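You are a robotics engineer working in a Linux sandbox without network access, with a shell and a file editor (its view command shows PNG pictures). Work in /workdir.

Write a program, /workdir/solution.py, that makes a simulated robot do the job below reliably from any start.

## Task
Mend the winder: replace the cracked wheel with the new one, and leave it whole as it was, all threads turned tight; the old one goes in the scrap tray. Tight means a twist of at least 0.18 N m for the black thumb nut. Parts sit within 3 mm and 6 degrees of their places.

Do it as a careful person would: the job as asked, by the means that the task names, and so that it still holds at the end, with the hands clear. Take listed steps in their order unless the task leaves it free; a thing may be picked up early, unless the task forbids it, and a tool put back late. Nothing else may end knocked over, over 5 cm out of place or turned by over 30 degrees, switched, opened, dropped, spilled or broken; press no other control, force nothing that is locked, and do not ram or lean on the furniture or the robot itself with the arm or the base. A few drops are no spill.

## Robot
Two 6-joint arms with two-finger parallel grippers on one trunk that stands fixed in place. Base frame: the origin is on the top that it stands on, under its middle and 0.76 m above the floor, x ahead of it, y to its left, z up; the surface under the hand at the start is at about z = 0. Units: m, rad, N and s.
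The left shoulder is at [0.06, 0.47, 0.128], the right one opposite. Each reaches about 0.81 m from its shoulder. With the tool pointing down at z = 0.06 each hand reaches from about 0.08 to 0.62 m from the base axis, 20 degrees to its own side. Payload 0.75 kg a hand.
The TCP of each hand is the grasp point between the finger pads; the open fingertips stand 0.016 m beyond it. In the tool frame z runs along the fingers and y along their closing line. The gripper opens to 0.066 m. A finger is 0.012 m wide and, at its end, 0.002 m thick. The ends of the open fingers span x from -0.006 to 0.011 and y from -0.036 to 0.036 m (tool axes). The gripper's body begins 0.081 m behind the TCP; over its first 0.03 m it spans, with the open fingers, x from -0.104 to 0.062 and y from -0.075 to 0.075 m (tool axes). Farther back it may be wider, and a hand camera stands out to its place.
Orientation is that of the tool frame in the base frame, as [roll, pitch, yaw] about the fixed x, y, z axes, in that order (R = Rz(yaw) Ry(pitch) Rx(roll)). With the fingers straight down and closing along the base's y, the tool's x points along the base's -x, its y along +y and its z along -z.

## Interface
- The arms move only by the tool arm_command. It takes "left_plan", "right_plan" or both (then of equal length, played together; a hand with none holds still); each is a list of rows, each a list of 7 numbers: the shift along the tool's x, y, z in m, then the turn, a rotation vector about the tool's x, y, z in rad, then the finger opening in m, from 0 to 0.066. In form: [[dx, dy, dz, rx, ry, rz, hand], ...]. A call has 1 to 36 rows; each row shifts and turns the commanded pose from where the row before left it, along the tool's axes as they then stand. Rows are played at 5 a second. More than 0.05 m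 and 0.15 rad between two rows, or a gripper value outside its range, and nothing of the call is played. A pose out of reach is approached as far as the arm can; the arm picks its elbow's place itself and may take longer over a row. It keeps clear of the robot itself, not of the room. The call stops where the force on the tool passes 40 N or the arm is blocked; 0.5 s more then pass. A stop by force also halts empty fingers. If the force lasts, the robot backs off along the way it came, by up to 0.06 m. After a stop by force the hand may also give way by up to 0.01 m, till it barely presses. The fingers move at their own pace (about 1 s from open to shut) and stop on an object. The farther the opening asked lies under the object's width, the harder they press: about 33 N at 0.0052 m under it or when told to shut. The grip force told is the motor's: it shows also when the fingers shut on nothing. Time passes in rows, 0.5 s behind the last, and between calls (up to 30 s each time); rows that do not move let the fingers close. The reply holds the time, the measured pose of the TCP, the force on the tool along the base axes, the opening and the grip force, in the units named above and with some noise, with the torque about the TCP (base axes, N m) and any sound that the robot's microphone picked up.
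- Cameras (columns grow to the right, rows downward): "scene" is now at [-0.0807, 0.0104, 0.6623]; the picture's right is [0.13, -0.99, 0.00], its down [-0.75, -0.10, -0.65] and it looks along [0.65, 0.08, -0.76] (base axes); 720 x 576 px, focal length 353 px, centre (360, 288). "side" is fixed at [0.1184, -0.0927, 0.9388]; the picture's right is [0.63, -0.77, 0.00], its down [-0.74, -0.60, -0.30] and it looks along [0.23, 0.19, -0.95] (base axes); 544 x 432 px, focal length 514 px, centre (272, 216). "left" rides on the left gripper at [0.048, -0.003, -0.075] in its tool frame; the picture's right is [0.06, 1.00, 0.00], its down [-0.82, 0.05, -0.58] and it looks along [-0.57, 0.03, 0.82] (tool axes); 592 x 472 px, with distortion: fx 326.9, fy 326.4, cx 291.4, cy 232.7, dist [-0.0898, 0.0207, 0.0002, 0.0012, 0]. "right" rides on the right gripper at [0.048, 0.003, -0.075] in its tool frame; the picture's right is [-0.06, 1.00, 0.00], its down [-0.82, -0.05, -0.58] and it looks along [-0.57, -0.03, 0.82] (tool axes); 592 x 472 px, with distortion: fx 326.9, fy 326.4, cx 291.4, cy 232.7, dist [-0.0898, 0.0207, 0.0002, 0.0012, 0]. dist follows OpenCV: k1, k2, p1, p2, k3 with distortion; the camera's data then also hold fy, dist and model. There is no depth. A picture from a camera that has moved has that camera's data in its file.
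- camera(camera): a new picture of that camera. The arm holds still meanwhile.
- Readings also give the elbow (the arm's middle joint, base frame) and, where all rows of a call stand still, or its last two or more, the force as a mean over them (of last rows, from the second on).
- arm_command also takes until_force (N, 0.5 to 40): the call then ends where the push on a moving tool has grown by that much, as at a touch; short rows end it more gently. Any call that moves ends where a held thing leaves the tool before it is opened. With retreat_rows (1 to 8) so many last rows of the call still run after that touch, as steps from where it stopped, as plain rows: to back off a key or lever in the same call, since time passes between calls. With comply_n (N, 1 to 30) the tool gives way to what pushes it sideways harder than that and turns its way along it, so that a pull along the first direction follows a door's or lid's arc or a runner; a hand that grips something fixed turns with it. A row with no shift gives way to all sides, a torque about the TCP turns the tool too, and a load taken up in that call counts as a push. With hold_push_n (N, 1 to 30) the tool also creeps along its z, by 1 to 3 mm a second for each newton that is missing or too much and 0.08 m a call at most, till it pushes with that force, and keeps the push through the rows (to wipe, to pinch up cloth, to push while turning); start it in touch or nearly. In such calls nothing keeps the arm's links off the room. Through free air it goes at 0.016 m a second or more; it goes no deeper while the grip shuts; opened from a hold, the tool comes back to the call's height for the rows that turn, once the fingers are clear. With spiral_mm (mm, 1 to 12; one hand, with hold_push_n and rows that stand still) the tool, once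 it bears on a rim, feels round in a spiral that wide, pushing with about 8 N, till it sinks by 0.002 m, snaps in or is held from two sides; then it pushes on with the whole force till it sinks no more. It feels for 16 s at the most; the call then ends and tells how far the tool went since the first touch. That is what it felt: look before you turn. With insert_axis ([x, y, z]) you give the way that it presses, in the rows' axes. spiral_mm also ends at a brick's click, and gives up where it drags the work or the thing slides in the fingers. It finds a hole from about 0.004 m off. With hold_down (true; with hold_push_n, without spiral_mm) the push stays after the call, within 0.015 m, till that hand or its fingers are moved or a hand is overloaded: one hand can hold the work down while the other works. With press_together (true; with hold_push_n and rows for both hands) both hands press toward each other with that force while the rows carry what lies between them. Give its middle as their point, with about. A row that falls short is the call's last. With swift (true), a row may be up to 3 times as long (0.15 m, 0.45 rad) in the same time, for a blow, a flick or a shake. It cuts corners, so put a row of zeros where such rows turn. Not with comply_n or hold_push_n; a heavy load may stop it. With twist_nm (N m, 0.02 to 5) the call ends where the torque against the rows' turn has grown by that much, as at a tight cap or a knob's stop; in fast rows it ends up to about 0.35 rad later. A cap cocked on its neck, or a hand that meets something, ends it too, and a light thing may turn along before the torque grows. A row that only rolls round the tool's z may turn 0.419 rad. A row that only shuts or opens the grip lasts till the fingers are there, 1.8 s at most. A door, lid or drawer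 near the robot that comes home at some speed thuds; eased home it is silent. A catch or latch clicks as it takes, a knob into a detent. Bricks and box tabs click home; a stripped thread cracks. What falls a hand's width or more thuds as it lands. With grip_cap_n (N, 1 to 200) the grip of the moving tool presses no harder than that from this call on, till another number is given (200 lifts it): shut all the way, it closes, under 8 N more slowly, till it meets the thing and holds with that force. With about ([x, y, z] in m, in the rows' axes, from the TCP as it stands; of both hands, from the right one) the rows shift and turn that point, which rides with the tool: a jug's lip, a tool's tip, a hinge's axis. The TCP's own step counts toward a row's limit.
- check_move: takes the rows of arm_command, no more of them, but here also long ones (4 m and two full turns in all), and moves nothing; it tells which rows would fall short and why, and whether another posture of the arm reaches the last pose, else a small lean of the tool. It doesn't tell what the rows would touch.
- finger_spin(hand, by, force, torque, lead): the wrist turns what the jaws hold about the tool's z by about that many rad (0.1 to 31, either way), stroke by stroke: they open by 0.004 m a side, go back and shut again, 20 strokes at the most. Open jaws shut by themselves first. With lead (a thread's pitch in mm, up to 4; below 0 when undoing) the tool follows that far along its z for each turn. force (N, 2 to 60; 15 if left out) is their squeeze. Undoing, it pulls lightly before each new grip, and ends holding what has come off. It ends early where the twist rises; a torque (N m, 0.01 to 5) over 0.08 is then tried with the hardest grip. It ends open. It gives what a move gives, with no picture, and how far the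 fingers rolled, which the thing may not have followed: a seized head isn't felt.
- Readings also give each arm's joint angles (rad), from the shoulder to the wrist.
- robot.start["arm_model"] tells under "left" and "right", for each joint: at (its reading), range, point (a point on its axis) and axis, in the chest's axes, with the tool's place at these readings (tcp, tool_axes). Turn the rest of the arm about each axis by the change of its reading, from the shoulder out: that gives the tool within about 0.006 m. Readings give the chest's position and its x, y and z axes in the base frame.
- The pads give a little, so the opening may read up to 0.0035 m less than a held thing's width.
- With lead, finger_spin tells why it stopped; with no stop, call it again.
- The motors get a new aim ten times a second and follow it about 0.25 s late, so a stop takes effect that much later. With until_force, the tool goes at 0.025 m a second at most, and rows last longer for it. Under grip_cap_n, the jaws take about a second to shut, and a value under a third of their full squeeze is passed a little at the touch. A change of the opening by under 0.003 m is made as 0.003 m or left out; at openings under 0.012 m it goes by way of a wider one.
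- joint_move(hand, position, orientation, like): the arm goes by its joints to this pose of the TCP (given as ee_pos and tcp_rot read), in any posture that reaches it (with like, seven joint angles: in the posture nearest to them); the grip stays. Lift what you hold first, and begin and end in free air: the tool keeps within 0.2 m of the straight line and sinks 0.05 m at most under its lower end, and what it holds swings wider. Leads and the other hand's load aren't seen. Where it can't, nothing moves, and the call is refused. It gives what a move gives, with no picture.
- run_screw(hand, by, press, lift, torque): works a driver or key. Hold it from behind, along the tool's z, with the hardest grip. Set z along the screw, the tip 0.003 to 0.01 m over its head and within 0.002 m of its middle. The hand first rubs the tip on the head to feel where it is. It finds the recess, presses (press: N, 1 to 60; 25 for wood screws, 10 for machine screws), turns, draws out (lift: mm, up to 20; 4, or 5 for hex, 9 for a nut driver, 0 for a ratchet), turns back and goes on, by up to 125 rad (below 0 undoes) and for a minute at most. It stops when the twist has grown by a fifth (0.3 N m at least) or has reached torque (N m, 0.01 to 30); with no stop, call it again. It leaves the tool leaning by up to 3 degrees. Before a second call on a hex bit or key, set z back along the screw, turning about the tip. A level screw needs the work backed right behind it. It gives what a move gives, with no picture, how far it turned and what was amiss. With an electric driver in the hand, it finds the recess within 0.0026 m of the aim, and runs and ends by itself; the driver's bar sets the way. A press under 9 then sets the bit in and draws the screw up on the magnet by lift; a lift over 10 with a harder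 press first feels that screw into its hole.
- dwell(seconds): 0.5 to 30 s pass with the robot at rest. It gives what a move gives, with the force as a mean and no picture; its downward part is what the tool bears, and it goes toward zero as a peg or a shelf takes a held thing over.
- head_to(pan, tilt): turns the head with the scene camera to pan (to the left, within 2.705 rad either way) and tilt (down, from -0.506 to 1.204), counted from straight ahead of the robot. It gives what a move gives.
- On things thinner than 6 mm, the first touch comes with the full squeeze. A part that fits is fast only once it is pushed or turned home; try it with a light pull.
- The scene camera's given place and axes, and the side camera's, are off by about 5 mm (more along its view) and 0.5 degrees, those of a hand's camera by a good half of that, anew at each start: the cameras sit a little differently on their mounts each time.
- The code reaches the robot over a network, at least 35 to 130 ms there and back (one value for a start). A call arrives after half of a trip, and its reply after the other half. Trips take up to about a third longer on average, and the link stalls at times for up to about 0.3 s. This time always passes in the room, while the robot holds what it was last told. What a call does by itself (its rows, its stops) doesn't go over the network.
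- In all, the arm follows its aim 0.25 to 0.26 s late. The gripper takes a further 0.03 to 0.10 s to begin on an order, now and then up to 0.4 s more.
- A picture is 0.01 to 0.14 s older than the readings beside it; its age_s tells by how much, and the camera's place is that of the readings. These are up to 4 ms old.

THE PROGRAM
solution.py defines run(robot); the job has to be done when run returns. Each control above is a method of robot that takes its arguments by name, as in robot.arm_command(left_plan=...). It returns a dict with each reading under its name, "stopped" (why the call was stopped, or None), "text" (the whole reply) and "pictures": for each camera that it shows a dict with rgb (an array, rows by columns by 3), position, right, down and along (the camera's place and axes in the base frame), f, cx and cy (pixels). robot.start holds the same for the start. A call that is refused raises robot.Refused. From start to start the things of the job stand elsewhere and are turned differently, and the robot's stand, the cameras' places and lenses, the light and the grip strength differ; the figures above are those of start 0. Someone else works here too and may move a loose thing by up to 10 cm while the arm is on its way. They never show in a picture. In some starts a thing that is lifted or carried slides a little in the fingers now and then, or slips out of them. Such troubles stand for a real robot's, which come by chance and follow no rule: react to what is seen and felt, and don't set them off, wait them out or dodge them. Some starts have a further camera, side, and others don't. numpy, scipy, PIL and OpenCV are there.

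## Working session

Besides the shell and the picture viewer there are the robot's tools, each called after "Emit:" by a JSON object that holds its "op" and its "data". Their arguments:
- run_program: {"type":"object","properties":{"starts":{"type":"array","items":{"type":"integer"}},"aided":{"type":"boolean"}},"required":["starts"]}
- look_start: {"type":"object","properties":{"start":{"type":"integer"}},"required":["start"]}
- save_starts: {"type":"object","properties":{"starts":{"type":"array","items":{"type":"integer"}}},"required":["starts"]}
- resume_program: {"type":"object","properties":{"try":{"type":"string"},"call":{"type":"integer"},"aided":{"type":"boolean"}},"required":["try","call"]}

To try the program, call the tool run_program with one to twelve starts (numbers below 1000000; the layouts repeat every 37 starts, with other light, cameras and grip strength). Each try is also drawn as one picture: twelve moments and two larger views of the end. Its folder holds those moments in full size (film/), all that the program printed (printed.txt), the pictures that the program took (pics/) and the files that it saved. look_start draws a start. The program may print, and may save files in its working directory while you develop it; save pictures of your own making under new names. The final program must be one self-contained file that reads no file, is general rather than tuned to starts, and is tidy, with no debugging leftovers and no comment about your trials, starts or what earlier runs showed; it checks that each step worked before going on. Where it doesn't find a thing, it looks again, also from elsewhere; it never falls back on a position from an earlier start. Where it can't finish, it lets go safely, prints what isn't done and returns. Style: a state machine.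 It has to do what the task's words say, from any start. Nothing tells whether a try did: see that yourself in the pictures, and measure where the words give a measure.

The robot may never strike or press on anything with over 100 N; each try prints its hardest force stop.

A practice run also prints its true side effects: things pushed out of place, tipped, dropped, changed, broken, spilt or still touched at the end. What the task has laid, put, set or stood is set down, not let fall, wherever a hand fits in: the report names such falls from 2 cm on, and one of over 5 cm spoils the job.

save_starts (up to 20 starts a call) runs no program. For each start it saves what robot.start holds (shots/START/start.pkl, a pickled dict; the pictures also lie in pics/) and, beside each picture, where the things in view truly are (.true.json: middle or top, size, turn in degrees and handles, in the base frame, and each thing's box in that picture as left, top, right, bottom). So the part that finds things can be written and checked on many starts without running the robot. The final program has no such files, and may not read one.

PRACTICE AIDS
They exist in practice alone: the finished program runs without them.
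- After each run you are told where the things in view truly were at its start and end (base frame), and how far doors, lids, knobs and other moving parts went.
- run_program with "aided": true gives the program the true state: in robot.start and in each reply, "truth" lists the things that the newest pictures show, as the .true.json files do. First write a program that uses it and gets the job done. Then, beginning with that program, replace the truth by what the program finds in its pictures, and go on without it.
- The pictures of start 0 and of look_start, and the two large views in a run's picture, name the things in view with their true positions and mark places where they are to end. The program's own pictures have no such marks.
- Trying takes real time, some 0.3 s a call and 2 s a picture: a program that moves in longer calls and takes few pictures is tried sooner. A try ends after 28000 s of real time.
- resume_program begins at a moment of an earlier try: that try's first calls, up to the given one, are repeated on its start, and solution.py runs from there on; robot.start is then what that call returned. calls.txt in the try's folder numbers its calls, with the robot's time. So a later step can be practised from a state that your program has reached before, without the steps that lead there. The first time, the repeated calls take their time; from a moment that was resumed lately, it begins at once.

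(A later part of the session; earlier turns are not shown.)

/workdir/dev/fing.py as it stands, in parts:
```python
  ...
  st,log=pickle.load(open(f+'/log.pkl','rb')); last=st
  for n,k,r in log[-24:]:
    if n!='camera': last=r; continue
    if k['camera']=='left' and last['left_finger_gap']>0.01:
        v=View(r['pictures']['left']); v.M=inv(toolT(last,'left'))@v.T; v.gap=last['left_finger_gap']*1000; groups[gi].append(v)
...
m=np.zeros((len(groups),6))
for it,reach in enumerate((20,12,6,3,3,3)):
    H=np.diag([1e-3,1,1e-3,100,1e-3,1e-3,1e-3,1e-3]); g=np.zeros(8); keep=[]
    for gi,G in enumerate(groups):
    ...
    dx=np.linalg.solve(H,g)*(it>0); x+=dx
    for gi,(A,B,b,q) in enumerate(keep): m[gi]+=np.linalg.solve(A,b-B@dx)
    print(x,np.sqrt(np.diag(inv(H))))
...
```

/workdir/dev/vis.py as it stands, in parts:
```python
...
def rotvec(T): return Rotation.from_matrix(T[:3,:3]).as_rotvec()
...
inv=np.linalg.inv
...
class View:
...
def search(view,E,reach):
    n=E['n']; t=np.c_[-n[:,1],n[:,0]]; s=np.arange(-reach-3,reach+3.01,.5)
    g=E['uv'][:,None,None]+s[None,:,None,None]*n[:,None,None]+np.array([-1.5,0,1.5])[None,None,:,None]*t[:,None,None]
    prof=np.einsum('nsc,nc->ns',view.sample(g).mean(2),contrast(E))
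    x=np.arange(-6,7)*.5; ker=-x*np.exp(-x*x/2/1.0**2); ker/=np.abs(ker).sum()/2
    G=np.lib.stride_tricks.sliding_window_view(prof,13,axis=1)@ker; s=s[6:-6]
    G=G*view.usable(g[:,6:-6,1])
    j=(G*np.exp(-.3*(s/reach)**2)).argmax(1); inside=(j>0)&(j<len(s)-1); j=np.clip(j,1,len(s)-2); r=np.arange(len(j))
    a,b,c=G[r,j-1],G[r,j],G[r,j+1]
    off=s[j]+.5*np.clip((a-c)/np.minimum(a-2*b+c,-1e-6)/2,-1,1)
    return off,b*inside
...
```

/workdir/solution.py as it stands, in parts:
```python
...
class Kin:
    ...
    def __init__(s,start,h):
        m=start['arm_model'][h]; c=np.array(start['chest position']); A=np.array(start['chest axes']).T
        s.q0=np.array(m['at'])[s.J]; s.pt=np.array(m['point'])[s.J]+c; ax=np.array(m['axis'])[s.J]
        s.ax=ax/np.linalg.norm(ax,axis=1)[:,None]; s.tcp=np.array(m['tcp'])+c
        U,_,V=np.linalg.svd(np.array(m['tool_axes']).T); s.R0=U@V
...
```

```bash
cd /workdir; sed -i 's/for gi,(A,B,b,q) in/for gi,(A,B,b,q,_) in/' dev/fing.py; python3 dev/fing.py | tail -n +8
```

```text
[11.03 23.43  6.87  1.52 -2.12 -7.53  0.49 17.11] [0.34 0.93 0.24 0.1  0.24 0.45 0.2  0.24]
[10.86 23.58  7.05  1.55 -2.14 -8.39  0.92 17.09] [0.34 0.93 0.24 0.1  0.24 0.46 0.2  0.24]
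[0.53 0.6  0.64 0.69 0.68 0.57 0.58 0.81 0.65 0.48 0.71 0.43 0.48 0.51 0.67 0.68 0.8  0.31 0.73 0.76 0.44 0.52 0.63 0.35 0.74 0.75 0.81 0.74 0.73 0.44 0.67 0.61 0.8  0.38 0.44 0.43 0.61 0.36 0.6
 0.5  0.68 0.67 0.68 0.39 0.6  0.73 0.73 0.65 0.35 0.42 0.55 0.57 0.68 0.37 0.42 0.64 0.73 0.67 0.68 0.6  0.42 0.58 0.63 0.75 0.63 0.51 0.44 0.68 0.73 0.54 0.45 0.33 0.31 0.55]
[-0.    0.09  0.01 -0.    0.    0.  ] [1.83 1.54 2.4  0.   0.   0.  ] [ 2.13 -0.94 -0.97 -0.   -0.   -0.  ] [ 2.66  0.07 -3.12 -0.   -0.    0.  ]
[-0.1 -0.8 -0.6 -0.4 -0.1 -0.1 -0.2  0.3  0.2  0.3  0.3  0.5  0.7  0.6  0.6  0.9  1.2  0.3  1.6  1.7 -0.1 -0.1 -0.1 -0.1 -0.  -0.  -0.  -0.   0.   0.   0.   0.   0.   0.  -0.   0.   0.1 -0.   0.
  0.  -0.  -0.  -1.  -0.4 -0.3 -0.4 -0.2 -0.4 -0.2 -0.  -0.1 -0.2 -0.2 -0.1  0.   0.2  0.3  0.6  0.7  0.8  0.8  1.1  0.   0.   0.   0.   0.1  0.1  0.   0.1  0.  -0.   0.  -0.  -0.   0.  -0.  -0.
 -0.   0.   0.   0.  -0.   0. ]
[[ 3.  -1.7  1.   1.5  1.6  3.   2.3  0.2  0.1  0.2  0.5  0.4  0.8  0.7 -0.9  0.   0.   1.   2.  -3.  -3.  -0.3 -0.2 -0.2  0.   0.1 -0.  -0.1]
 [-1.3 -1.  -0.6 -0.3  0.   0.5  0.8 -1.6 -1.9 -1.9 -0.3 -0.2 -0.3 -0.4 -3.  -3.  -3.   0.8 -1.3 -1.  -0.3 -2.  -2.  -3.   2.6  2.6  2.6  2.7]
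 [-1.9 -1.8 -1.6 -0.9 -0.7 -0.4  0.1  1.2  1.1  1.   2.5  2.7  2.8  2.9 -2.7 -2.1 -1.5 -0.9 -0.4 -0.4 -0.4  3.   2.6 -1.6 -0.1 -0.3 -0.3 -0.3]
 [ 0.   0.5  0.6  1.1  1.3  1.7  2.  -1.4 -1.5 -1.3 -0.5 -0.4 -0.5 -0.5 -2.6 -1.9 -1.2 -0.6 -0.1  0.4  0.8  0.3  0.3  0.2  1.4  1.4  1.   1.5]
 [-1.8 -1.5 -1.8 -0.9 -0.2 -0.2  0.5  0.9  0.4 -0.   1.2  1.4  1.4  1.3 -3.  -2.3 -1.6 -1.   3.  -0.1  0.2 -1.9 -1.9 -1.8 -0.2 -0.5 -0.4 -0.6]
 [ 3.   0.7 -0.5  0.4  0.9  1.3  1.7  0.2  0.1  0.   0.1 -0.2 -0.9 -1.3 -2.5 -1.5  2.8 -0.2  0.5  1.2  1.8 -0.7 -0.8 -0.5 -0.7 -1.2 -1.7 -1.1]
 [ 1.4 -2.  -1.2 -0.5  0.3  0.8  1.4 -0.5  0.  -0.5 -1.2 -2.  -3.  -3.   2.5 -3.  -2.6 -1.6  0.1  0.3  1.1  0.7  0.6  0.6 -0.2 -0.8 -2.  -3. ]]
[ 47.27  -2.53 -75.29]
[ 47.76   4.04 -74.02]
[[ 47.4   46.93  47.3   46.93  47.16  47.55  47.99  47.71  47.38  47.66]
 [ -2.45  -3.02  -3.08  -2.69  -2.33  -2.92  -2.92  -2.51  -3.18   4.16]
 [-75.12 -74.91 -75.46 -74.96 -75.25 -75.2  -75.5  -75.03 -75.32 -73.81]]
```

```bash
cd /workdir; cat > dev/an4.py <<'E'
import sys,pickle; sys.path.insert(0,'dev')
from vis import *
import lib0
np.set_printoptions(precision=2,suppress=True,linewidth=200)
def toolT(r,h):
    T=np.eye(4); T[:3,:3]=Rotation.from_euler('xyz',r[h+'_tcp_rot']).as_matrix(); T[:3,3]=np.array(r[h+'_ee_pos'])*1000; return T
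for h in ('left','right'):
  o=[]
  for s in range(12):
    S=pickle.load(open(f'shots/{s}/start.pkl','rb')); M=inv(toolT(S,h))@View(S['pictures'][h]).T
    o.append(np.r_[M[:3,3],rotvec(M)*1000,np.array(S[h+'_ee_pos'])*1000-(np.array(S['arm_model'][h]['tcp'])+[0,0,.128])*1000])
  print(np.array(o).T)
st,log=pickle.load(open('runs/004_start6/log.pkl','rb')); last=st; o=[]
for n,k,r in log:
    if n!='camera': last=r; continue
    h=k['camera']; M=inv(toolT(last,h))@View(r['pictures'][h]).T; o.append(np.r_[M[:3,3],rotvec(M)*1000])
print(np.array(o)[-16:].T); print(r['text'],r['taken'])
E
python3 dev/an4.py
```

```text
[[  48.22   47.47   47.53   47.82   47.82   47.78   47.27   47.57   47.82   47.23   47.77   47.58]
 [  -2.78   -3.63   -2.42   -3.23   -3.28   -2.67   -2.53   -3.23   -2.63   -3.     -2.83   -3.13]
 [ -75.1   -75.21  -75.1   -75.2   -75.21  -75.29  -75.29  -75.01  -75.09  -75.11  -75.1   -75.38]
 [-489.44 -490.58 -491.08 -491.26 -491.43 -488.78 -490.05 -489.44 -490.2  -488.54 -490.15 -491.07]
 [-462.05 -459.35 -463.32 -460.46 -459.09 -462.08 -463.46 -461.67 -462.14 -461.04 -462.35 -461.2 ]
 [1460.7  1458.7  1460.43 1458.73 1459.47 1461.9  1461.28 1458.53 1459.78 1461.38 1459.26 1459.92]
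 [   0.      0.1     0.1     0.      0.1     0.1     0.      0.      0.     -0.1     0.      0.3 ]
 [   0.1     0.1     0.      0.     -0.1    -0.1     0.1    -0.1    -0.2    -0.1    -0.2    -0.2 ]
 [   0.1    -0.      0.     -0.1     0.      0.     -0.1     0.1     0.1     0.      0.1    -0.1 ]]
[[  48.56   46.02   48.77   46.95   47.04   48.37   47.76   46.82   48.67   46.42   48.16   46.36]
 [   2.09    2.39    3.9     2.05    2.      2.84    4.04    1.73    2.29    2.88    1.74    3.04]
 [ -74.19  -73.9   -73.91  -73.94  -74.19  -74.51  -74.02  -74.2   -73.99  -74.5   -74.09  -74.13]
 [-469.   -468.4  -471.35 -469.38 -471.36 -470.11 -469.45 -468.27 -468.02 -467.41 -469.6  -470.2 ]
 [-498.47 -496.35 -498.71 -496.55 -495.7  -497.8  -500.49 -498.03 -497.95 -497.7  -500.06 -497.49]
 [1575.33 1573.83 1574.91 1572.61 1574.21 1575.94 1575.16 1573.79 1575.45 1575.8  1574.76 1574.1 ]
 [   0.1    -0.1     0.1     0.     -0.1    -0.2     0.1    -0.1     0.1    -0.1    -0.1     0.  ]
 [  -0.1    -0.1    -0.1    -0.2     0.      0.1     0.1     0.2    -0.1    -0.1     0.2    -0.1 ]
 [  -0.1     0.      0.1     0.1     0.1    -0.1    -0.1     0.      0.3     0.      0.1    -0.1 ]]
[[  47.63   47.71   47.05   47.41   47.18   46.87   47.38   47.48   47.79   47.65   47.9    47.66   47.47   47.5    47.54   47.72]
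 [  -2.44   -2.51   -2.7    -2.74   -2.7    -2.14   -3.18   -2.18   -2.69   -2.49    3.91    4.16    4.14    4.19    4.04    4.4 ]
 [ -75.25  -75.03  -75.4   -75.31  -75.13  -75.47  -75.32  -75.03  -75.35  -75.13  -74.12  -73.81  -74.1   -74.18  -73.99  -74.06]
 [-489.62 -491.49 -490.62 -491.26 -491.17 -489.99 -488.55 -490.53 -491.11 -489.45 -470.18 -470.65 -468.96 -470.81 -469.75 -468.95]
 [-461.07 -461.65 -461.91 -464.62 -463.24 -464.37 -461.96 -464.27 -462.54 -463.37 -501.14 -499.38 -499.95 -497.1  -501.53 -499.86]
 [1460.49 1461.36 1460.06 1460.46 1459.98 1459.66 1460.07 1458.68 1461.85 1459.92 1574.82 1573.46 1574.21 1574.78 1575.03 1574.03]]
taken 
```

```bash
cd /workdir; python3 - <<'E'
s=open('dev/fing.py').read()
s=s.replace("enumerate((20,12,6,3,3,3))","enumerate((20,20,20,12,12,12,12,8,8,6,6,6,4,4,4,3,3,3,3))").replace("[1e-3,1,1e-3,100,1e-3,1e-3,1e-3,1e-3]","[1e-3,1e-2,1e-3,100,1e-3,1e-3,1e-3,1e-3]").replace("log[-24:]","log[-12:]")
s=s[:s.index("st,log=pickle.load(open('runs/004_start6/log.pkl','rb')); last=st; o=[]")]
s=s.replace("last['left_finger_gap']>0.01","last['left_finger_gap']>0.01 and last is not st")
open('dev/fing.py','w').write(s)
E
python3 dev/fing.py | tail -n +20
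```

```text
[ 13.26  15.05   7.93   2.53  -1.82 -10.57   2.14  17.48] [0.34 0.84 0.24 0.1  0.24 0.39 0.16 0.23]
[ 13.29  14.96   7.94   2.54  -1.82 -10.67   2.19  17.48] [0.34 0.83 0.24 0.1  0.24 0.39 0.16 0.23]
[ 13.3   14.93   7.94   2.55  -1.82 -10.72   2.22  17.48] [0.33 0.82 0.24 0.1  0.24 0.39 0.15 0.23]
[0.76 0.77 0.9  0.93 0.93 0.89 0.81 0.98 0.92 0.81 0.76 0.94 0.75 0.73 0.79 0.76 0.95 0.81 0.96 0.94 0.82 0.92 0.96 0.46 0.88 0.87 0.89 0.86 1.   0.98 0.79 0.94 0.98 0.89 0.85 0.89 0.74 0.69 0.86
 0.58 0.82 0.76 0.81 0.77 0.9  0.96 0.87 0.75 0.67 0.42 0.64 0.76 0.76 0.94 0.71 0.81 0.89 0.8  0.76 0.96 0.85 0.86 0.94 0.95 1.   0.69 0.64 0.76 0.88 0.64 0.87 0.73 0.79 0.4 ]
[-0.    0.08 -0.    0.    0.   -0.  ] [2.36 1.96 3.14 0.   0.   0.  ] [ 2.14 -1.07 -0.16  0.   -0.   -0.01] [ 2.2   0.07 -3.9  -0.   -0.    0.  ]
[ 0.   0.  -0.   0.   0.   0.  -0.  -0.  -0.   0.  -0.  -0.  -0.  -0.  -0.1 -0.  -0.  -0.  -0.1 -0.1 -0.  -0.  -0.   0.   0.   0.   0.1  0.1  0.1  0.   0.   0.  -0.   0.   0.   0.   0.  -0.  -0.
  0.  -0.  -0.  -0.  -0.1 -0.  -0.  -0.   0.  -0.  -0.  -0.   0.   0.  -0.  -0.   0.   0.  -0.  -0.  -0.  -0.  -0.1 -0.1 -0.   0.  -0.  -0.   0.   0.   0.  -0.   0.  -0.   0.  -0.  -0.   0.   0.
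  0.   0.   0.  -0.   0.   0. ]
[[ 0.  -0.1  0.  -0.1 -0.2 -0.2 -0.1 -0.7 -0.8 -0.6 -0.5 -0.6 -0.5 -0.6 -0.4 -0.3 -0.2 -0.2 -0.2 -0.3 -0.3  0.9  0.8  0.8  1.   1.9  1.1  1.1]
 [-1.7 -2.5 -2.  -1.2  0.5 -1.9 -1.8  1.5  1.   0.6  1.4  1.2  1.3  1.1 -0.6  0.2 -0.5 -0.8 -0.5 -0.7 -0.9 -1.3 -1.4 -1.1 -0.7 -0.7 -0.8 -0.9]
 [ 0.3 -0.1  0.  -0.   0.2 -0.1 -0.2  0.6  0.6  0.4  0.4  0.1  0.  -0.3  0.7  1.   0.7  0.7  0.7  0.6  0.5 -0.4 -0.5 -0.3 -0.6 -0.8 -0.9  2.9]
 [ 0.1 -0.1 -0.1  0.  -0.3 -0.2 -0.3 -0.4  0.2 -0.2 -0.4 -0.9 -1.3 -1.5 -0.2 -0.3 -0.1  0.6 -0.2 -0.2 -0.2  0.8  0.7  0.7  0.5  0.3  0.  -0.2]]
```

```bash
cd /workdir; mkdir -p src; cat > src/a_geom.py <<'E'
"""Replace the cracked wheel of the bobbin winder.

Lengths are millimetres. Places are kept in the winder's frame: the origin lies on the table
under the wheel's axle, x runs along the bridge, y toward the crank wheel and z up.
"""
import math

import cv2
import numpy as np
from numpy.linalg import inv, norm
from scipy.spatial.transform import Rotation


class Trouble(Exception):
    """A step did not work."""


# ---------------------------------------------------------------- poses

def pose(shift=(0, 0, 0), turn=(0, 0, 0)):
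    T = np.eye(4)
    T[:3, :3] = cv2.Rodrigues(np.array(turn, float))[0]
    T[:3, 3] = shift
    return T


def turn_of(T):
    return Rotation.from_matrix(T[:3, :3]).as_rotvec()


def log(T):
    return np.r_[T[:3, 3], turn_of(T)]


def apply(T, points):
    return np.asarray(points, float) @ T[:3, :3].T + T[:3, 3]


def level(x, y, z, yaw=0.0):
    return pose((x, y, z), (0, 0, yaw))


def raised(T, by):
    return level(0, 0, by) @ T


def yaw_of(T):
    return math.atan2(-T[0, 1], T[1, 1])


def tilt_of(T):
    return math.acos(min(1.0, abs(T[2, 2])))


def wrap(angle, period=2 * math.pi):
    return (angle + period / 2) % period - period / 2


def nearest_rotation(columns):
    U, _, V = np.linalg.svd(np.array(columns, float).T)
    return U @ V


def spread(*sigmas):
    return np.diag(np.hstack(sigmas).astype(float) ** 2)


DOWN = np.diag([-1.0, 1.0, -1.0, 1.0])

E
cat > src/b_model.py <<'E'

# ---------------------------------------------------------------- shapes

COLOURS = dict(green=(39, 74, 47), beige=(88, 86, 69), cream=(114, 115, 101), steel=(72, 78, 84),
               brass=(80, 58, 12), teal=(17, 78, 84), white=(140, 146, 146), black=(27, 29, 31),
               brown=(52, 38, 30), blue=(15, 36, 76), red=(92, 25, 18), wood=(78, 60, 40))


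class Solid:
    """An upright prism: a rectangle of half sides `half`, rounded out by r."""

    def __init__(self, colour, at, z, r, half=(0, 0), bevel=0.0, foot=0.0, traced=True):
        self.colour, self.at, self.z, self.r, self.half = COLOURS[colour], at, z, r, half
        self.traced = traced
        angle = (np.arange(64) + 0.5) * math.pi / 32
        ring = np.c_[np.cos(angle), np.sin(angle)]
        rings = ((z[0], r - foot), (z[0] + foot, r), (z[1] - bevel, r), (z[1], r - bevel))
        self.points = np.vstack([np.c_[at + np.sign(ring) * half + radius * ring, np.full(64, h)]
                                 for h, radius in rings])

    def depth(self, origin, rays):
        """Where each ray first meets the solid (inf where it misses)."""
        slices = np.linspace(self.z[1], self.z[0], 2 + int((self.z[1] - self.z[0]) / 2.5))
        t = (slices[:, None] - origin[2]) / rays[:, 2]
        x, y = (np.maximum(np.abs(origin[i] + t * rays[:, i] - self.at[i]) - self.half[i], 0)
                for i in (0, 1))
        return np.where((x * x + y * y < self.r ** 2) & (t > 0), t, np.inf).min(0)


O = (0, 0)
BOARD_Z = 9.0
STUD_X = 41.0
BOARD = [Solid('beige', (25, 0), (0, BOARD_Z), 8, (116, 246), traced=False),
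         *[Solid('wood', (115, y), (BOARD_Z, 23), 1, (18, 3), traced=False) for y in (-30, 30)]]
WINDER = [
    Solid('green', O, (13, 23.2), 19.2, (35.8, 90.8), bevel=3),
    Solid('cream', (0, 60.9), (24.7, 37.8), 40, bevel=1.2, foot=1.2),
    Solid('brown', (2, 91), (37, 67), 8, traced=False),
    Solid('brass', (0, -32.9), (26, 39.5), 12, bevel=1, traced=False),
    Solid('brass', (0, -32.9), (39, 50), 6, traced=False),
    Solid('teal', (0, -32.9), (50, 60.5), 10, traced=False),
    Solid('steel', (0, -32.9), (61, 62), 10.15),
    Solid('teal', (0, -88), (26, 64), 12.4, traced=False),
    Solid('white', (0, -88), (64.2, 65.75), 12.45),
    Solid('teal', (0, -88), (65.75, 65.85), 11),
    Solid('white', (0, -88), (65.85, 65.95), 4.9),
    *[Solid('green', (x, 0), (23, 52), 8, traced=False) for x in (-STUD_X, STUD_X)],
    *[Solid('steel', (x, 0), (52, 73), 3, traced=False) for x in (-STUD_X, STUD_X)],
    Solid('steel', O, (23, 57), 2.5, traced=False)]
NUT = [Solid('black', O, (4.2, 14.2), 13.47, bevel=0.8)]
BRIDGE = [Solid('steel', O, (0, 7.5), 9.9, (43.5, 0), bevel=0.5)]
TRAY = [Solid('blue', O, (0, 22), 8, (47, 42))]


def wheel(colour):
    return [Solid(colour, O, (0, 11), 20, bevel=1, foot=1), Solid('white', O, (11, 25), 9, bevel=0.5),
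            Solid('black', O, (25, 25.1), 3.1)]


# One finger's outline toward the hand camera, in the tool frame, from the pad's plane outward.
FINGER = np.array([(19, 28, -39), (13.3, 14.9, -10), (7.94, 2.55, 17.3), (7.94, 0, 17.3),
                   (-1.82, 0, 17.3), (-10.7, 2.2, -10), (-20, 4.5, -39)])
TIP = 16.5

E
cat > src/c_vision.py <<'E'

# ---------------------------------------------------------------- pictures

class View:
    """A picture with its lens."""

    def __init__(self, picture):
        self.rgb = picture['rgb'].astype(np.float32)
        self.f = np.array([picture['f'], picture.get('fy', picture['f'])])
        self.centre = np.array([picture['cx'], picture['cy']])
        self.dist = np.array(picture.get('dist', np.zeros(5)), float)
        self.place = pose(np.array(picture['position']) * 1000)
        self.place[:3, :3] = nearest_rotation([picture[k] for k in ('right', 'down', 'along')])
        self.free = np.ones(self.rgb.shape[:2], np.uint8)

    def pixels(self, points):
        x, y = (points[:, :2] / np.maximum(points[:, 2:], 1e-3)).T
        k1, k2, p1, p2, k3 = self.dist
        r = np.minimum(x * x + y * y, 2.5)
        gain = 1 + r * (k1 + r * (k2 + r * k3))
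        return np.c_[x * gain + 2 * p1 * x * y + p2 * (r + 2 * x * x),
                     y * gain + 2 * p2 * x * y + p1 * (r + 2 * y * y)] * self.f + self.centre

    def rays(self, pixels):
        rays = np.c_[(pixels - self.centre) / self.f, np.ones(len(pixels))]
        for _ in range(5):
            rays[:, :2] += (pixels - self.pixels(rays)) / self.f
        return rays

    def usable(self, pixels):
        height, width = self.free.shape
        u, v = np.moveaxis(np.round(pixels).astype(int), -1, 0)
        inside = (u >= 2) & (v >= 2) & (u < width - 2) & (v < height - 2)
        return inside & (self.free[np.clip(v, 0, height - 1), np.clip(u, 0, width - 1)] > 0)

    def colours(self, pixels, image=None):
        grid = pixels.reshape(len(pixels), -1, 2).astype(np.float32)
        out = cv2.remap(self.rgb if image is None else image, grid, None, cv2.INTER_LINEAR,
                        borderMode=cv2.BORDER_REPLICATE)
        return out.reshape(pixels.shape[:-1] + (3,))

    def mask_fingers(self, tool, gap):
        """Leave the fingers out of all later searches; `tool` is their pose before the camera."""
        height, width = self.free.shape
        for side in (1, -1):
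            rim = self.pixels(apply(tool, (FINGER[1:6] + (0, gap / 2, 0)) * (1, side, 1)))
            border = width * (0.5 + side)
            out, down = rim[0] - rim[1], rim[-1] - rim[-2]
            shoulder = rim[1] + out * (216 - rim[1, 1]) / out[1]
            polygon = [(border, 216), shoulder, *rim[1:], rim[-1] + down * height / down[1], (border, height)]
            cv2.fillPoly(self.free, [np.round(polygon).astype(np.int32)], 0)
        self.free = cv2.erode(self.free, np.ones((3, 3), np.uint8))


class Edges:
    """Points on a body's outline with their pixels, outward normals and expected colour step."""

    def __init__(self, points, pixels, normals, steps):
        self.points, self.pixels, self.normals = points, pixels, normals
        steps = steps - 0.8 * steps.mean(1, keepdims=True)
        self.steps = steps / norm(steps, axis=1, keepdims=True)

    def __len__(self):
        return len(self.points)

    def search(self, view, reach):
        """How far along each normal the step lies, and how strong it is."""
        along = np.arange(-reach - 3, reach + 3.01, 0.5)
        across = self.normals[:, ::-1] * (-1, 1)
        grid = (self.pixels[:, None, None] + along[:, None, None] * self.normals[:, None, None]
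                + np.array([-1.5, 0, 1.5])[:, None] * across[:, None, None])
        profile = np.einsum('nsc,nc->ns', view.colours(grid).mean(2), self.steps)
        x = np.arange(-6, 7) / 2
        kernel = -x * np.exp(-x * x / 2)
        slope = np.lib.stride_tricks.sliding_window_view(profile, 13, axis=1) @ kernel
        slope *= view.usable(grid[:, 6:-6, 1]) * 2 / np.abs(kernel).sum()
        along = along[6:-6]
        best = (slope * np.exp(-0.3 * (along / reach) ** 2)).argmax(1)
        j = np.clip(best, 1, len(along) - 2)
        a, b, c = (slope[np.arange(len(j)), j + k] for k in (-1, 0, 1))
        return along[j] + np.clip((a - c) / np.minimum(a - 2 * b + c, -1e-6) / 4, -0.5, 0.5), b * (j == best)


def trace(view, T, points, tangents):
    pixels = view.pixels(apply(T, points))
    way = view.pixels(apply(T, points + 0.01 * tangents / norm(tangents, axis=1, keepdims=True))) - pixels
    return pixels, way[:, ::-1] * (1, -1) / np.maximum(norm(way, axis=1, keepdims=True), 1e-9)


def outline(view, solids, T, others, spacing=4.0):
    """The visible silhouette of `solids` at pose T before the camera, among (solids, pose) pairs."""
    owner, points, tangents = [np.zeros(0, int)], [np.zeros((0, 3))], [np.zeros((0, 3))]
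    for k, solid in enumerate(solids):
        seen = apply(T, solid.points)
        if not solid.traced or seen[:, 2].min() < 10:
            continue
        flat = seen[:, :2] / seen[:, 2:] * view.f
        a = cv2.convexHull(flat.astype(np.float32), returnPoints=False)[:, 0]
        b = np.roll(a, -1)
        length = np.r_[0, np.cumsum(norm(flat[b] - flat[a], axis=1))]
        count = int(np.clip(length[-1] / spacing, 12, 400))
        at = (np.arange(count) + 0.5) * length[-1] / count
        i = np.searchsorted(length, at) - 1
        way = solid.points[b[i]] - solid.points[a[i]]
        owner.append(np.full(count, k))
        points.append(solid.points[a[i]] + way * ((at - length[i]) / np.diff(length)[i])[:, None])
        tangents.append(way)
    owner, points, tangents = np.hstack(owner), np.vstack(points), np.vstack(tangents)
    pixels, normals = trace(view, T, points, tangents)
    seen = apply(T, points)
    keep = (view.usable(pixels + 3 * normals) & view.usable(pixels - 3 * normals)
            & (np.abs(seen[:, :2]).max(1) < 1.3 * seen[:, 2]))
    owner, points, pixels, normals, depth = (v[keep] for v in (owner, points, pixels, normals, seen[:, 2]))
    n = np.arange(len(owner))
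    rays = view.rays(np.vstack([pixels - 2 * normals, pixels + 3 * normals]))
    hits, colours = [], []
    for group, place in [(solids, T), *others]:
        eye = inv(place)
        hits += [solid.depth(eye[:3, 3], rays @ eye[:3, :3].T) for solid in group]
        colours += [solid.colour for solid in group]
    hits = np.array(hits)
    hits[owner, n] = np.minimum(hits[owner, n], depth + 0.5)
    hits[owner, n + len(n)] = np.inf
    inner, outer = hits.argmin(0).reshape(2, -1)
    behind = hits.min(0)[len(n):]
    steps = np.array(colours, float)[inner] - np.array(colours, float)[outer]
    keep = (inner == owner) & np.isfinite(behind) & (behind > depth - 2.5) & (np.abs(steps).max(1) > 15)
    return Edges(points[keep], pixels[keep], normals[keep], steps[keep])


def finger_edges(view, T, gap):
    points, tangents = [], []
    for side in (1, -1):
        rim = (FINGER + (0, gap / 2, 0)) * (1, side, 1)
        for k, first, count in ((1, 0.3, 20), (3, 0.2, 8), (4, 0.1, 14)):
            way = rim[k + 1] - rim[k]
            points.append(rim[k] + np.linspace(first, 0.85, count)[:, None] * way)
            tangents.append(np.tile(-side * way, (count, 1)))
    points = np.vstack(points)
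    return Edges(points, *trace(view, T, points, np.vstack(tangents)), -np.ones((len(points), 3)))


class Fit:
    """A body's pose before the camera, drawn from a guess onto the edges in the picture."""

    def __init__(self, view, edges_at, guess, doubt, reaches, start=None):
        self.pose, self.doubt, self.share, self.count = guess if start is None else start, doubt, 0.0, 0
        prior = inv(doubt)
        for reach in reaches:
            edges = edges_at(self.pose)
            if len(edges) < 10:
                self.share, self.count = 0.0, 0
                return
            offset, strength = edges.search(view, reach)
            found = edges.pixels + offset[:, None] * edges.normals
            trust = np.clip(strength / 6, 0, 1) ** 2 * (strength > 2) / 1.5 ** 2
            for k in range(6):
                seen = apply(self.pose, edges.points)
                pixels = view.pixels(seen)
                slope = np.stack([((view.pixels(seen + 0.01 * axis) - pixels) * edges.normals).sum(1) / 0.01
                                  for axis in np.eye(3)], 1) @ self.pose[:3, :3]
                J = np.c_[slope, np.cross(edges.points, slope)]
                miss = ((found - pixels) * edges.normals).sum(1)
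                weight = trust / (1 + (miss / max(0.8, reach * 0.65 ** k)) ** 2) ** 2
                self.doubt = inv(J.T @ (J * weight[:, None]) + prior)
                step = self.doubt @ (J.T @ (weight * miss) + prior @ log(inv(self.pose) @ guess))
                self.pose = self.pose @ pose(step[:3], step[3:])
            self.good = (np.abs(miss) < 1.2) & (strength > 2)
            self.edges, self.count, self.share = edges, int(self.good.sum()), self.good.mean()


def best_shift(view, edges, reach):
    """The turn of the camera that lays the edges best onto the picture, within `reach` pixels."""
    if len(edges) < 10:
        return np.eye(4)
    soft = cv2.GaussianBlur(view.rgb, (0, 0), 2)
    steps = np.arange(-reach, reach + 1, 3.0)
    shifts = np.stack(np.meshgrid(steps, steps), -1).reshape(-1, 2)
    inner, outer = ((edges.pixels + k * edges.normals)[:, None] + shifts for k in (-4, 4))
    score = np.einsum('nsc,nc->ns', view.colours(inner, soft) - view.colours(outer, soft), edges.steps)
    score = np.clip(score, -15, 15) * view.usable(inner) * view.usable(outer)
    middle = np.median(edges.pixels, 0)
    rays = view.rays(np.array([middle, middle + shifts[score.sum(0).argmax()]]))
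    return pose(turn=np.cross(*(rays / norm(rays, axis=1, keepdims=True))))

E
cat > src/d_arm.py <<'E'

# ---------------------------------------------------------------- arms

JOINTS = [0, 1, 3, 4, 5, 6]
SHOULDER, ROLL = 1, 5


class Chain:
    """An arm's kinematics as its motors read them, in the base frame."""

    def __init__(self, start, side):
        model = start['arm_model'][side]
        chest = np.array(start['chest position']) * 1000
        self.rest = np.array(model['at'])[JOINTS]
        self.limits = np.array(model['range'])[JOINTS]
        self.points = np.array(model['point'])[JOINTS] * 1000 + chest
        self.axes = np.array(model['axis'])[JOINTS]
        self.axes /= norm(self.axes, axis=1, keepdims=True)
        self.tool = pose(np.array(model['tcp']) * 1000 + chest)
        self.tool[:3, :3] = nearest_rotation(model['tool_axes'])

    def forward(self, q):
        """The tool's pose and its Jacobian."""
        T, points, axes = np.eye(4), [], []
        for point, axis, angle in zip(self.points, self.axes, q - self.rest):
            points.append(apply(T, point))
            axes.append(T[:3, :3] @ axis)
            joint = pose(turn=axis * angle)
            joint[:3, 3] = point - joint[:3, :3] @ point
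            T = T @ joint
        T = T @ self.tool
        return T, np.vstack([np.cross(axes, T[:3, 3] - points).T, np.array(axes).T])

    def inverse(self, goal, q):
        q = np.array(q, float)
        scale = np.array([1, 1, 1, 200, 200, 200.0])
        for _ in range(40):
            T, J = self.forward(q)
            miss = np.r_[goal[:3, 3] - T[:3, 3], turn_of(goal @ inv(T))] * scale
            if norm(miss) < 0.005:
                return q
            J = J * scale[:, None]
            step = np.linalg.solve(J.T @ J + 4 * np.eye(6), J.T @ miss)
            q += step * min(1, 0.3 / np.abs(step).max())
        raise Trouble('a pose is out of reach')


class Arm:
    """An arm that learns where its tool truly is and how its joints stick.

    `errors` holds the joints' zero offsets, the camera's offset on its mount, the winder's place
    in the base frame and a remainder that is only valid near the present posture.
    """
    OFFSETS, MOUNT, WINDER, LOCAL = slice(0, 6), slice(6, 12), slice(12, 16), slice(16, 22)
    LOCAL_DOUBT = spread([0.5] * 3, [0.002] * 3)

    def __init__(self, robot, side):
        self.robot, self.side, self.chain = robot, side, Chain(robot.start, side)
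        self.errors = np.zeros(22)
        self.doubt = spread([0.02, 0.015, 0.02, 0.05, 0.05, 0.05], [3] * 3, [0.005] * 3,
                            [12, 12, 2, 0.04], np.sqrt(np.diag(self.LOCAL_DOUBT)))
        self.q = None
        self.read(robot.start)
        self.aim = self.q.copy()
        self.opening = self.gap
        self.mount = inv(self.chain.forward(self.q)[0]) @ View(robot.start['pictures'][side]).place
        self.friction = np.array([[0, 2], [-11, 22], [2, 5], [2, 2], [0, 3], [0, 2]]) * 1e-3
        self.friction_doubt = np.array([spread(0.005, 0.003)] * 6)

    # ---- where the tool is

    def read(self, reply):
        self.reply = reply
        self.gap = reply[self.side + '_finger_gap'] * 1000
        q = np.array(reply[self.side + '_joint angles'])[JOINTS]
        T, J = self.chain.forward(q)
        turn = Rotation.from_euler('xyz', reply[self.side + '_tcp_rot']) * Rotation.from_matrix(T[:3, :3]).inv()
        miss = np.r_[np.array(reply[self.side + '_ee_pos']) * 1000 - T[:3, 3], turn.as_rotvec()]
        weight = 1 / np.array([0.12] * 3 + [0.001] * 3)
        q += np.linalg.lstsq(np.vstack([J * weight[:, None], np.eye(6) / 0.0005]),
                             np.r_[miss * weight, np.zeros(6)], rcond=None)[0]
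        if self.q is not None:
            travel = np.abs(q - self.q) @ [1, 1, 0.5, 0.5, 0.5, 0.1]
            self.forget(math.exp(-0.05 - travel / 0.3))
        self.q = q

    def forget(self, keep):
        self.errors[self.LOCAL] *= keep
        self.doubt[self.LOCAL] *= keep
        self.doubt[:, self.LOCAL] *= keep
        self.doubt[self.LOCAL, self.LOCAL] += (1 - keep ** 2) * self.LOCAL_DOUBT

    def tool(self, q=None, errors=None):
        e = self.errors if errors is None else errors
        T = self.chain.forward((self.q if q is None else q) + e[self.OFFSETS])[0]
        T[:3, :3] = pose(turn=e[self.LOCAL][3:])[:3, :3] @ T[:3, :3]
        T[:3, 3] += e[self.LOCAL][:3]
        return inv(level(*e[self.WINDER])) @ T

    def lens(self, errors=None):
        """The camera's pose in the tool frame."""
        e = (self.errors if errors is None else errors)[self.MOUNT]
        return self.mount @ pose(e[:3], e[3:])

    def eye(self, errors=None):
        return self.tool(errors=errors) @ self.lens(errors)

    def joints_for(self, goal, near=None):
        e = self.errors
        T = level(*e[self.WINDER]) @ goal
        T[:3, :3] = pose(turn=-e[self.LOCAL][3:])[:3, :3] @ T[:3, :3]
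        T[:3, 3] -= e[self.LOCAL][:3]
        return self.chain.inverse(T, (self.q if near is None else near) + e[self.OFFSETS]) - e[self.OFFSETS]

    def expect(self, model):
        """The pose that `model` makes of the errors, its Jacobian and its covariance."""
        T = model(self.errors)
        G = np.stack([log(inv(T) @ model(self.errors + 1e-4 * axis)) / 1e-4 for axis in np.eye(22)], 1)
        return T, G, G @ self.doubt @ G.T

    def learn(self, expected, fit):
        T, G, S = expected
        gain = self.doubt @ G.T @ inv(S)
        self.errors = self.errors + gain @ log(inv(T) @ fit.pose)
        self.doubt = self.doubt - gain @ (S - fit.doubt) @ gain.T
        self.doubt = (self.doubt + self.doubt.T) / 2

    def picture(self):
        return View(self.robot.camera(camera=self.side)['pictures'][self.side])

    # ---- moving

    def play(self, aims, rest=1, pace=25.0, **options):
        """Command the joints through `aims`, as rows of the tool."""
        rows, T = [], self.chain.forward(self.aim)[0]
        for aim in aims:
            goal = self.chain.forward(aim)[0]
            step = log(inv(T) @ goal)
            n = max(1, math.ceil(norm(step[:3]) / pace), math.ceil(norm(step[3:]) / 0.14))
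            rows += [[*(step[:3] / n @ pose(turn=step[3:] * k / n)[:3, :3] / 1000), *(step[3:] / n)]
                     for k in range(n)]
            T, self.aim = goal, np.array(aim)
        rows = [[*map(float, row), self.opening / 1000] for row in rows + [[0] * 6] * rest]
        for k in range(0, len(rows), 36):
            self.read(self.robot.arm_command(**{self.side + '_plan': rows[k:k + 36]}, **options))
            if self.reply['stopped']:
                self.lose_aim()
                raise Trouble(f"the {self.side} arm was stopped: {self.reply['stopped']}")

    def lose_aim(self):
        """After a call that moved the command in its own way."""
        self.aim = self.q + self.friction[:, 0]
        self.friction_doubt[:, 0, 0] += (self.friction[:, 1] + 0.005) ** 2

    def follow(self, path, free=True, **options):
        """Lead the joints along `path`, each ahead by its friction; in free air, learn that friction."""
        aims, way, before = [], np.zeros(6), self.q
        for q in path:
            moving = np.abs(q - before) > 3e-4
            way = np.where(moving, np.sign(q - before), way)
            before = np.where(moving, q, before)
            aims.append(q + self.friction[:, 0] + way * self.friction[:, 1])
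        start = self.q if len(path) < 2 else np.where(np.abs(path[-1] - path[-2]) > 0.004, path[-2], self.q)
        self.play(aims, **options)
        for j in range(6):
            P = self.friction_doubt[j]
            P += spread(0.0007 + 0.01 * min(0.3, abs(path[-1][j] - start[j])), 0.0004)
            if free and way[j]:
                h = np.array([1, way[j]])
                surprise = self.aim[j] - self.q[j] - h @ self.friction[j]
                if (self.q[j] - start[j]) * way[j] > 0.002 or surprise * way[j] > 0:
                    gain = P @ h / (h @ P @ h + 0.0015 ** 2)
                    self.friction[j] += gain * surprise
                    P -= np.outer(gain, h @ P)

    def line(self, goal, step=20.0):
        """Joint positions along the straight line to `goal`, rolling the way the wrist can."""
        T = self.tool()
        turn = wrap(yaw_of(goal) - yaw_of(T))
        straight = self.joints_for(pose(goal[:3, 3]) @ pose(turn=turn_of(T)))
        sense = (self.tool(straight + np.eye(6)[ROLL] * 0.01) @ inv(self.tool(straight)))[1, 0] > 0
        if abs(straight[ROLL] + (turn if sense else -turn)) > self.chain.limits[ROLL, 1] - 0.1:
            turn -= math.copysign(2 * math.pi, turn)
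        lean = turn_of(inv(level(0, 0, 0, turn) @ T) @ goal)
        shift = goal[:3, 3] - T[:3, 3]
        n = max(1, math.ceil(norm(shift) / step), math.ceil((abs(turn) + norm(lean)) / 0.12))
        path = [self.q]
        for k in np.arange(1, n + 1) / n:
            between = level(0, 0, 0, k * turn) @ T @ pose(turn=k * lean)
            between[:3, 3] = T[:3, 3] + k * shift
            path.append(self.joints_for(between, path[-1]))
        return path[1:]

    def move(self, goal, step=20.0, free=True, **options):
        self.follow(self.line(goal, step), free, **options)

    def reach(self, goal, within=2.0, tries=4, step=20.0):
        for _ in range(tries):
            self.move(goal, step)
            if norm(self.tool()[:3, 3] - goal[:3, 3]) < within:
                return

    def grip(self, opening):
        self.opening = opening
        self.play([], rest=1)
        self.play([], rest=2)

    def swing(self, point, z):
        """The joints after the shoulder alone has brought `point` of the tool to the height z."""
        q, nudge = self.q.copy(), np.eye(6)[SHOULDER] * 1e-3
        for _ in range(4):
            now = apply(self.tool(q), point)[2]
            q += nudge * (z - now) / (apply(self.tool(q + nudge), point)[2] - now)
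        return q

    def line_up(self, goal, point, height, within=0.4):
        """Stop `height` over `goal`, so that the shoulder alone takes `point` of the tool onto it.

        Sticking joints cannot make small steps, so a joint that is off is drawn back and sent anew.
        """
        target = apply(goal, point)
        wanted = self.joints_for(goal)
        nudge = np.eye(6)[SHOULDER] * 1e-3
        wanted += nudge * height / (apply(self.tool(wanted + nudge), point)[2] - target[2])
        if np.abs(wanted - self.q).max() > 0.03:
            self.move(self.tool(wanted), step=10)
        for _ in range(25):
            q = self.swing(point, target[2])
            T = self.tool(q)
            miss = (target - apply(T, point))[:2]
            off = wanted - self.q
            coarse = np.abs(off) > [0.004, 1, 0.008, 0.014, 0.016, 0.007]
            coarse[SHOULDER] = abs(apply(self.tool(), point)[2] - target[2] - height) > 2.5
            if not coarse.any() and norm(miss) < within:
                return True
            if not coarse.any():
                J = np.stack([apply(self.tool(q + np.eye(6)[j] * 1e-3), point) - apply(T, point)
                              for j in (3, 4)], 1) / 1e-3
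                off[3:5] = np.linalg.lstsq(J[:2], miss, rcond=None)[0]
                coarse[3:5] = np.abs(off[3:5]) * norm(J[:2], axis=0) > within * 0.6
            end = self.q + off * coarse
            run_up = np.where(coarse & (np.abs(off) < 0.012), end - 0.016 * np.sign(off), (self.q + end) / 2)
            self.follow([run_up, run_up, (run_up + end) / 2, end])
        return False

    def sink(self, point, z, press=0.0):
        """Lower `point` of the tool to z with the shoulder alone; `press` aims that much lower."""
        end = self.swing(point, z - press)
        n = max(2, math.ceil(abs(end[SHOULDER] - self.q[SHOULDER]) / 0.006))
        self.follow([self.q + (end - self.q) * k / n for k in range(1, n + 1)], free=not press, rest=2)
        return apply(self.tool(), point)[2]

E
cat > dev/tail0.py <<'E'

import pickle
np.set_printoptions(precision=2, suppress=True, linewidth=200)
class Rec:
    def __init__(s, robot): s.r=robot; s.start=robot.start; s.Refused=robot.Refused; s.log=[]; s.truth=robot.start.get('truth'); s.notes=[]
    def __getattr__(s, n):
        def f(**k):
            r=getattr(s.r,n)(**k); s.log.append((n,k,r)); s.truth=r.get('truth',s.truth); return r
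        return f
    def save(s): pickle.dump((s.start,s.log,s.notes),open('log.pkl','wb'))
def true(robot, name, near=None):
    T=[np.array(t['centre'])*1000 for t in robot.truth if t['name']==name and 'centre' in t]
    return T
E
cat > dev/e4.py <<'E'
def look(arm, things, wide=False, tag=''):
    view=arm.picture(); 
    if arm.gap>60:
        ex=arm.expect(lambda e: inv(arm.lens(e)))
        f=Fit(view,lambda T: finger_edges(view,T,arm.gap),ex[0],ex[2]+spread([.1]*3,[.001]*3),(20,8,4,2.5) if wide else (4,2.5))
        if f.share>.5: arm.learn((ex[0],ex[1],ex[2]+spread([.1]*3,[.001]*3)),f)
        print('  fingers',round(f.share,2),arm.errors[6:9])
    view.mask_fingers(inv(arm.lens()),arm.gap)
    ex=arm.expect(lambda e: inv(arm.eye(e)))
    at=lambda T,sp=4: outline(view,WINDER,T,[(BOARD,T)]+[(s,T@p) for s,p in things],sp)
    start=best_shift(view,at(ex[0],8),60)@ex[0] if wide else None
    f=Fit(view,at,ex[0],ex[2],(12,8,4,2.5) if wide else (8,4,2.5),start)
    before=arm.tool()
    if f.share>.5: arm.learn(ex,f)
    d=log(inv(before)@arm.tool())
    print(tag,'pic',len(arm.robot.log),'share',round(f.share,2),f.count,'jump',d[:3],np.degrees(d[3:]),'tool',arm.tool()[:3,3],'tilt',np.degrees(turn_of(level(0,0,0,-yaw_of(arm.tool()))@arm.tool()@DOWN)))
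    arm.robot.notes.append((len(arm.robot.log),arm.eye(),arm.lens(),arm.gap))
    return view
def run(robot):
    R=Rec(robot)
    try:
        L=Arm(R,'left'); B=Arm(R,'right')
        W=true(R,'bobbin winder')[0]
        for a in (L,B): a.errors[12:14]=W[:2]
        B.move(level(220-W[0],-360-W[1],220)@DOWN)
        things=[(NUT,level(41,0,60)),(NUT,level(-41,0,60)),(BRIDGE,level(0,0,52)),(wheel('brown'),level(0,0,26))]
        L.move(level(-10,10,170)@DOWN); look(L,things,True)
        L.move(level(0,0,135,-1.5)@DOWN); look(L,things,True)
        L.move(level(20,0,125)@DOWN); look(L,things)
        L.grip(40)
        goal=level(41,0,62.5+TIP)@DOWN; tip=(0,0,TIP)
        L.reach(raised(goal,22)); look(L,things)
        n=len(R.log); ok=L.line_up(goal,tip,17); print('line_up',ok,len(R.log)-n,L.friction.T*1000); look(L,things)
        print('sink',L.sink(tip,62.5)); look(L,things)
        L.grip(0); print('gap',L.gap); look(L,things)
        for i in range(4):
            r=R.finger_spin(hand='left',by=-31,force=30,lead=-1.0); print(r['text']); L.read(r); L.lose_aim(); L.opening=L.gap
            look(L,things); print(true(R,'black thumb nut'))
            if L.gap<29: break
        L.opening=0
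        L.move(raised(L.tool(),20)); look(L,things[1:]); print(true(R,'black thumb nut'),L.gap)
    finally: R.save()
E
cat src/[a-d]_*.py dev/tail0.py dev/e4.py > solution.py
```

```text
(no output)
```

Emit:
{"op": "run_program", "data": {"starts": [0], "aided": true}}

```text
start 0: the program ran to its end; ended at 98 s after 30 calls; force stops 0; side effects: none; picture: runs/006_start0/film.png
truly, at the start (base frame, m): crank wheel middle [0.315, 0.061, 0.047], turned -90.0 degrees; winder spindle middle [0.315, -0.033, 0.046], turned -90.0 degrees; teal bobbin middle [0.315, -0.033, 0.056], turned -90.0 degrees; teal cotton reel middle [0.315, -0.088, 0.046], turned -90.0 degrees; new wheel middle [0.295, -0.185, 0.022], turned -90.0 degrees; steel bridge middle [0.315, 0.0, 0.056], turned -90.0 degrees; black thumb nut middle [0.274, 0.0, 0.067], turned -90.0 degrees; black thumb nut middle [0.356, 0.0, 0.067], turned -90.0 degrees; cracked wheel middle [0.315, 0.0, 0.039], turned -90.0 degrees; scrap tray top [0.32, 0.195, 0.013], turned -90.0 degrees; scrap tray middle [0.32, 0.195, 0.02], turned -90.0 degrees; bobbin winder middle [0.315, 0.0, 0.042], turned -90.0 degrees; beige work board middle [0.34, 0.0, 0.012], turned -90.0 degrees; leaflet middle [0.63, -0.071, 0.133], turned -103.0 degrees; wrist strap middle [0.276, -0.43, 0.002]; charging cable plug middle [0.325, -0.448, 0.003], turned -54.0 degrees
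truly, at the end (base frame, m): crank wheel middle [0.314, 0.061, 0.047], turned -90.0 degrees; winder spindle middle [0.315, -0.032, 0.046], turned -90.0 degrees; teal bobbin middle [0.315, -0.032, 0.056], turned -90.0 degrees; teal cotton reel middle [0.315, -0.088, 0.046], turned -90.0 degrees; new wheel middle [0.295, -0.185, 0.022], turned -90.0 degrees; steel bridge middle [0.315, 0.001, 0.056], turned -89.0 degrees; black thumb nut middle [0.274, 0.0, 0.067], turned -89.0 degrees; black thumb nut middle [0.356, 0.001, 0.067], turned -8.0 degrees; cracked wheel middle [0.315, 0.0, 0.039], turned -90.0 degrees; scrap tray top [0.32, 0.195, 0.013], turned -90.0 degrees; bobbin winder middle [0.315, 0.0, 0.042], turned -90.0 degrees; beige work board middle [0.34, 0.0, 0.012], turned -90.0 degrees; scrap tray middle [0.32, 0.195, 0.02], turned -90.0 degrees; wrist strap middle [0.276, -0.43, 0.002]; charging cable plug middle [0.325, -0.448, 0.003], turned -54.0 degrees; leaflet middle [0.63, -0.071, 0.133], turned -103.0 degrees
 76.07] tilt [-0.07  0.15 -0.  ]
gap 25.9
 pic 24 share 0.97 222 jump [0.21 0.1  0.07] [-0.03  0.02  0.03] tool [39.9  -0.33 75.02] tilt [-0.12  0.3  -0.  ]
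t: 94.1
left_ee_pos: [0.3603, 0.0045, 0.1131]
left_tcp_rot: [3.115, 0.039, -2.088]
left_contact_force: [-4.3, 7.5, -3.8]
left_ft_torque: [-0.19, -0.03, -0.01]
left_finger_gap: 0.0657
left_finger_force: 0.0
left_joint angles: [1.005, 0.843, 0.0, 0.628, -0.021, 1.71, 2.058]
left_elbow: [0.201, 0.2469, 0.283]
right_ee_pos: [0.2145, -0.3624, 0.2246]
right_tcp_rot: [3.113, 0.021, 3.14]
right_contact_force: [-0.4, 0.4, 0.2]
right_ft_torque: [0.01, -0.01, 0.01]
right_finger_gap: 0.066
right_finger_force: 0.0
right_joint angles: [0.595, -0.592, 0.0, 2.115, 0.012, 1.585, 0.597]
right_elbow: [-0.0379, -0.5359, 0.4101]
chest position: [0.0001, 0.0, 0.128]
chest axes: [[1.0, 0.0, 0.0], [0.0, 1.0, 0.0], [0.0, 0.0, 1.0]]
head pan, tilt: [0.129, 0.86]
stopped: the force on the tool changed by as much as was asked; the commanded pose is now the measured one
fingers rolled: -1.257
strokes: 3
  fingers 0.94 [-0.38  0.49  4.29]
 pic 26 share 0.76 171 jump [-0.11 -0.34  0.49] [ 0.16 -0.13  0.04] tool [ 42.43  -1.5  112.69] tilt [ 0.75 -0.66 -0.  ]
[array([274.,   0.,  67.]), array([356.,   1.,  67.])]
t: 97.2
left_ee_pos: [0.3603, 0.0043, 0.1137]
left_tcp_rot: [3.117, 0.038, -2.082]
left_contact_force: [1.1, -0.7, -0.3]
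left_mean force: [0.61, -0.95, -0.47]
left_ft_torque: [0.01, 0.03, 0.0]
left_finger_gap: 0.0
left_finger_force: 26.1
left_joint angles: [1.005, 0.843, 0.0, 0.628, -0.021, 1.71, 2.063]
left_elbow: [0.201, 0.2469, 0.283]
right_ee_pos: [0.2145, -0.3624, 0.2247]
right_tcp_rot: [3.113, 0.021, 3.14]
right_contact_force: [0.6, -0.4, -0.7]
right_mean force: [0.51, 0.32, 0.18]
right_ft_torque: [0.03, -0.02, -0.02]
right_finger_gap: 0.066
right_finger_force: 0.0
right_joint angles: [0.595, -0.592, 0.0, 2.115, 0.012, 1.585, 0.597]
right_elbow: [-0.0379, -0.5359, 0.4101]
chest position: [0.0001, 0.0, 0.128]
chest axes: [[1.0, 0.0, 0.0], [0.0, 1.0, 0.0], [0.0, 0.0, 1.0]]
head pan, tilt: [0.129, 0.86]
fingers rolled: 0.0
strokes: 0
stopped: the jaws are shut, and hold nothing
 pic 28 share 0.87 138 jump [0.09 0.11 0.08] [ 0.07 -0.1  -0.  ] tool [ 42.3   -1.69 113.19] tilt [ 0.6  -0.72 -0.  ]
[array([274.,   0.,  67.]), array([356.,   1.,  67.])]
 pic 30 share 0.94 162 jump [0.24 0.26 0.25] [ 0.07 -0.06  0.02] tool [ 42.54  -2.4  135.04] tilt [ 0.34 -0.72 -0.  ]
[array([274.,   0.,  67.]), array([356.,   1.,  67.])] 0.0
```

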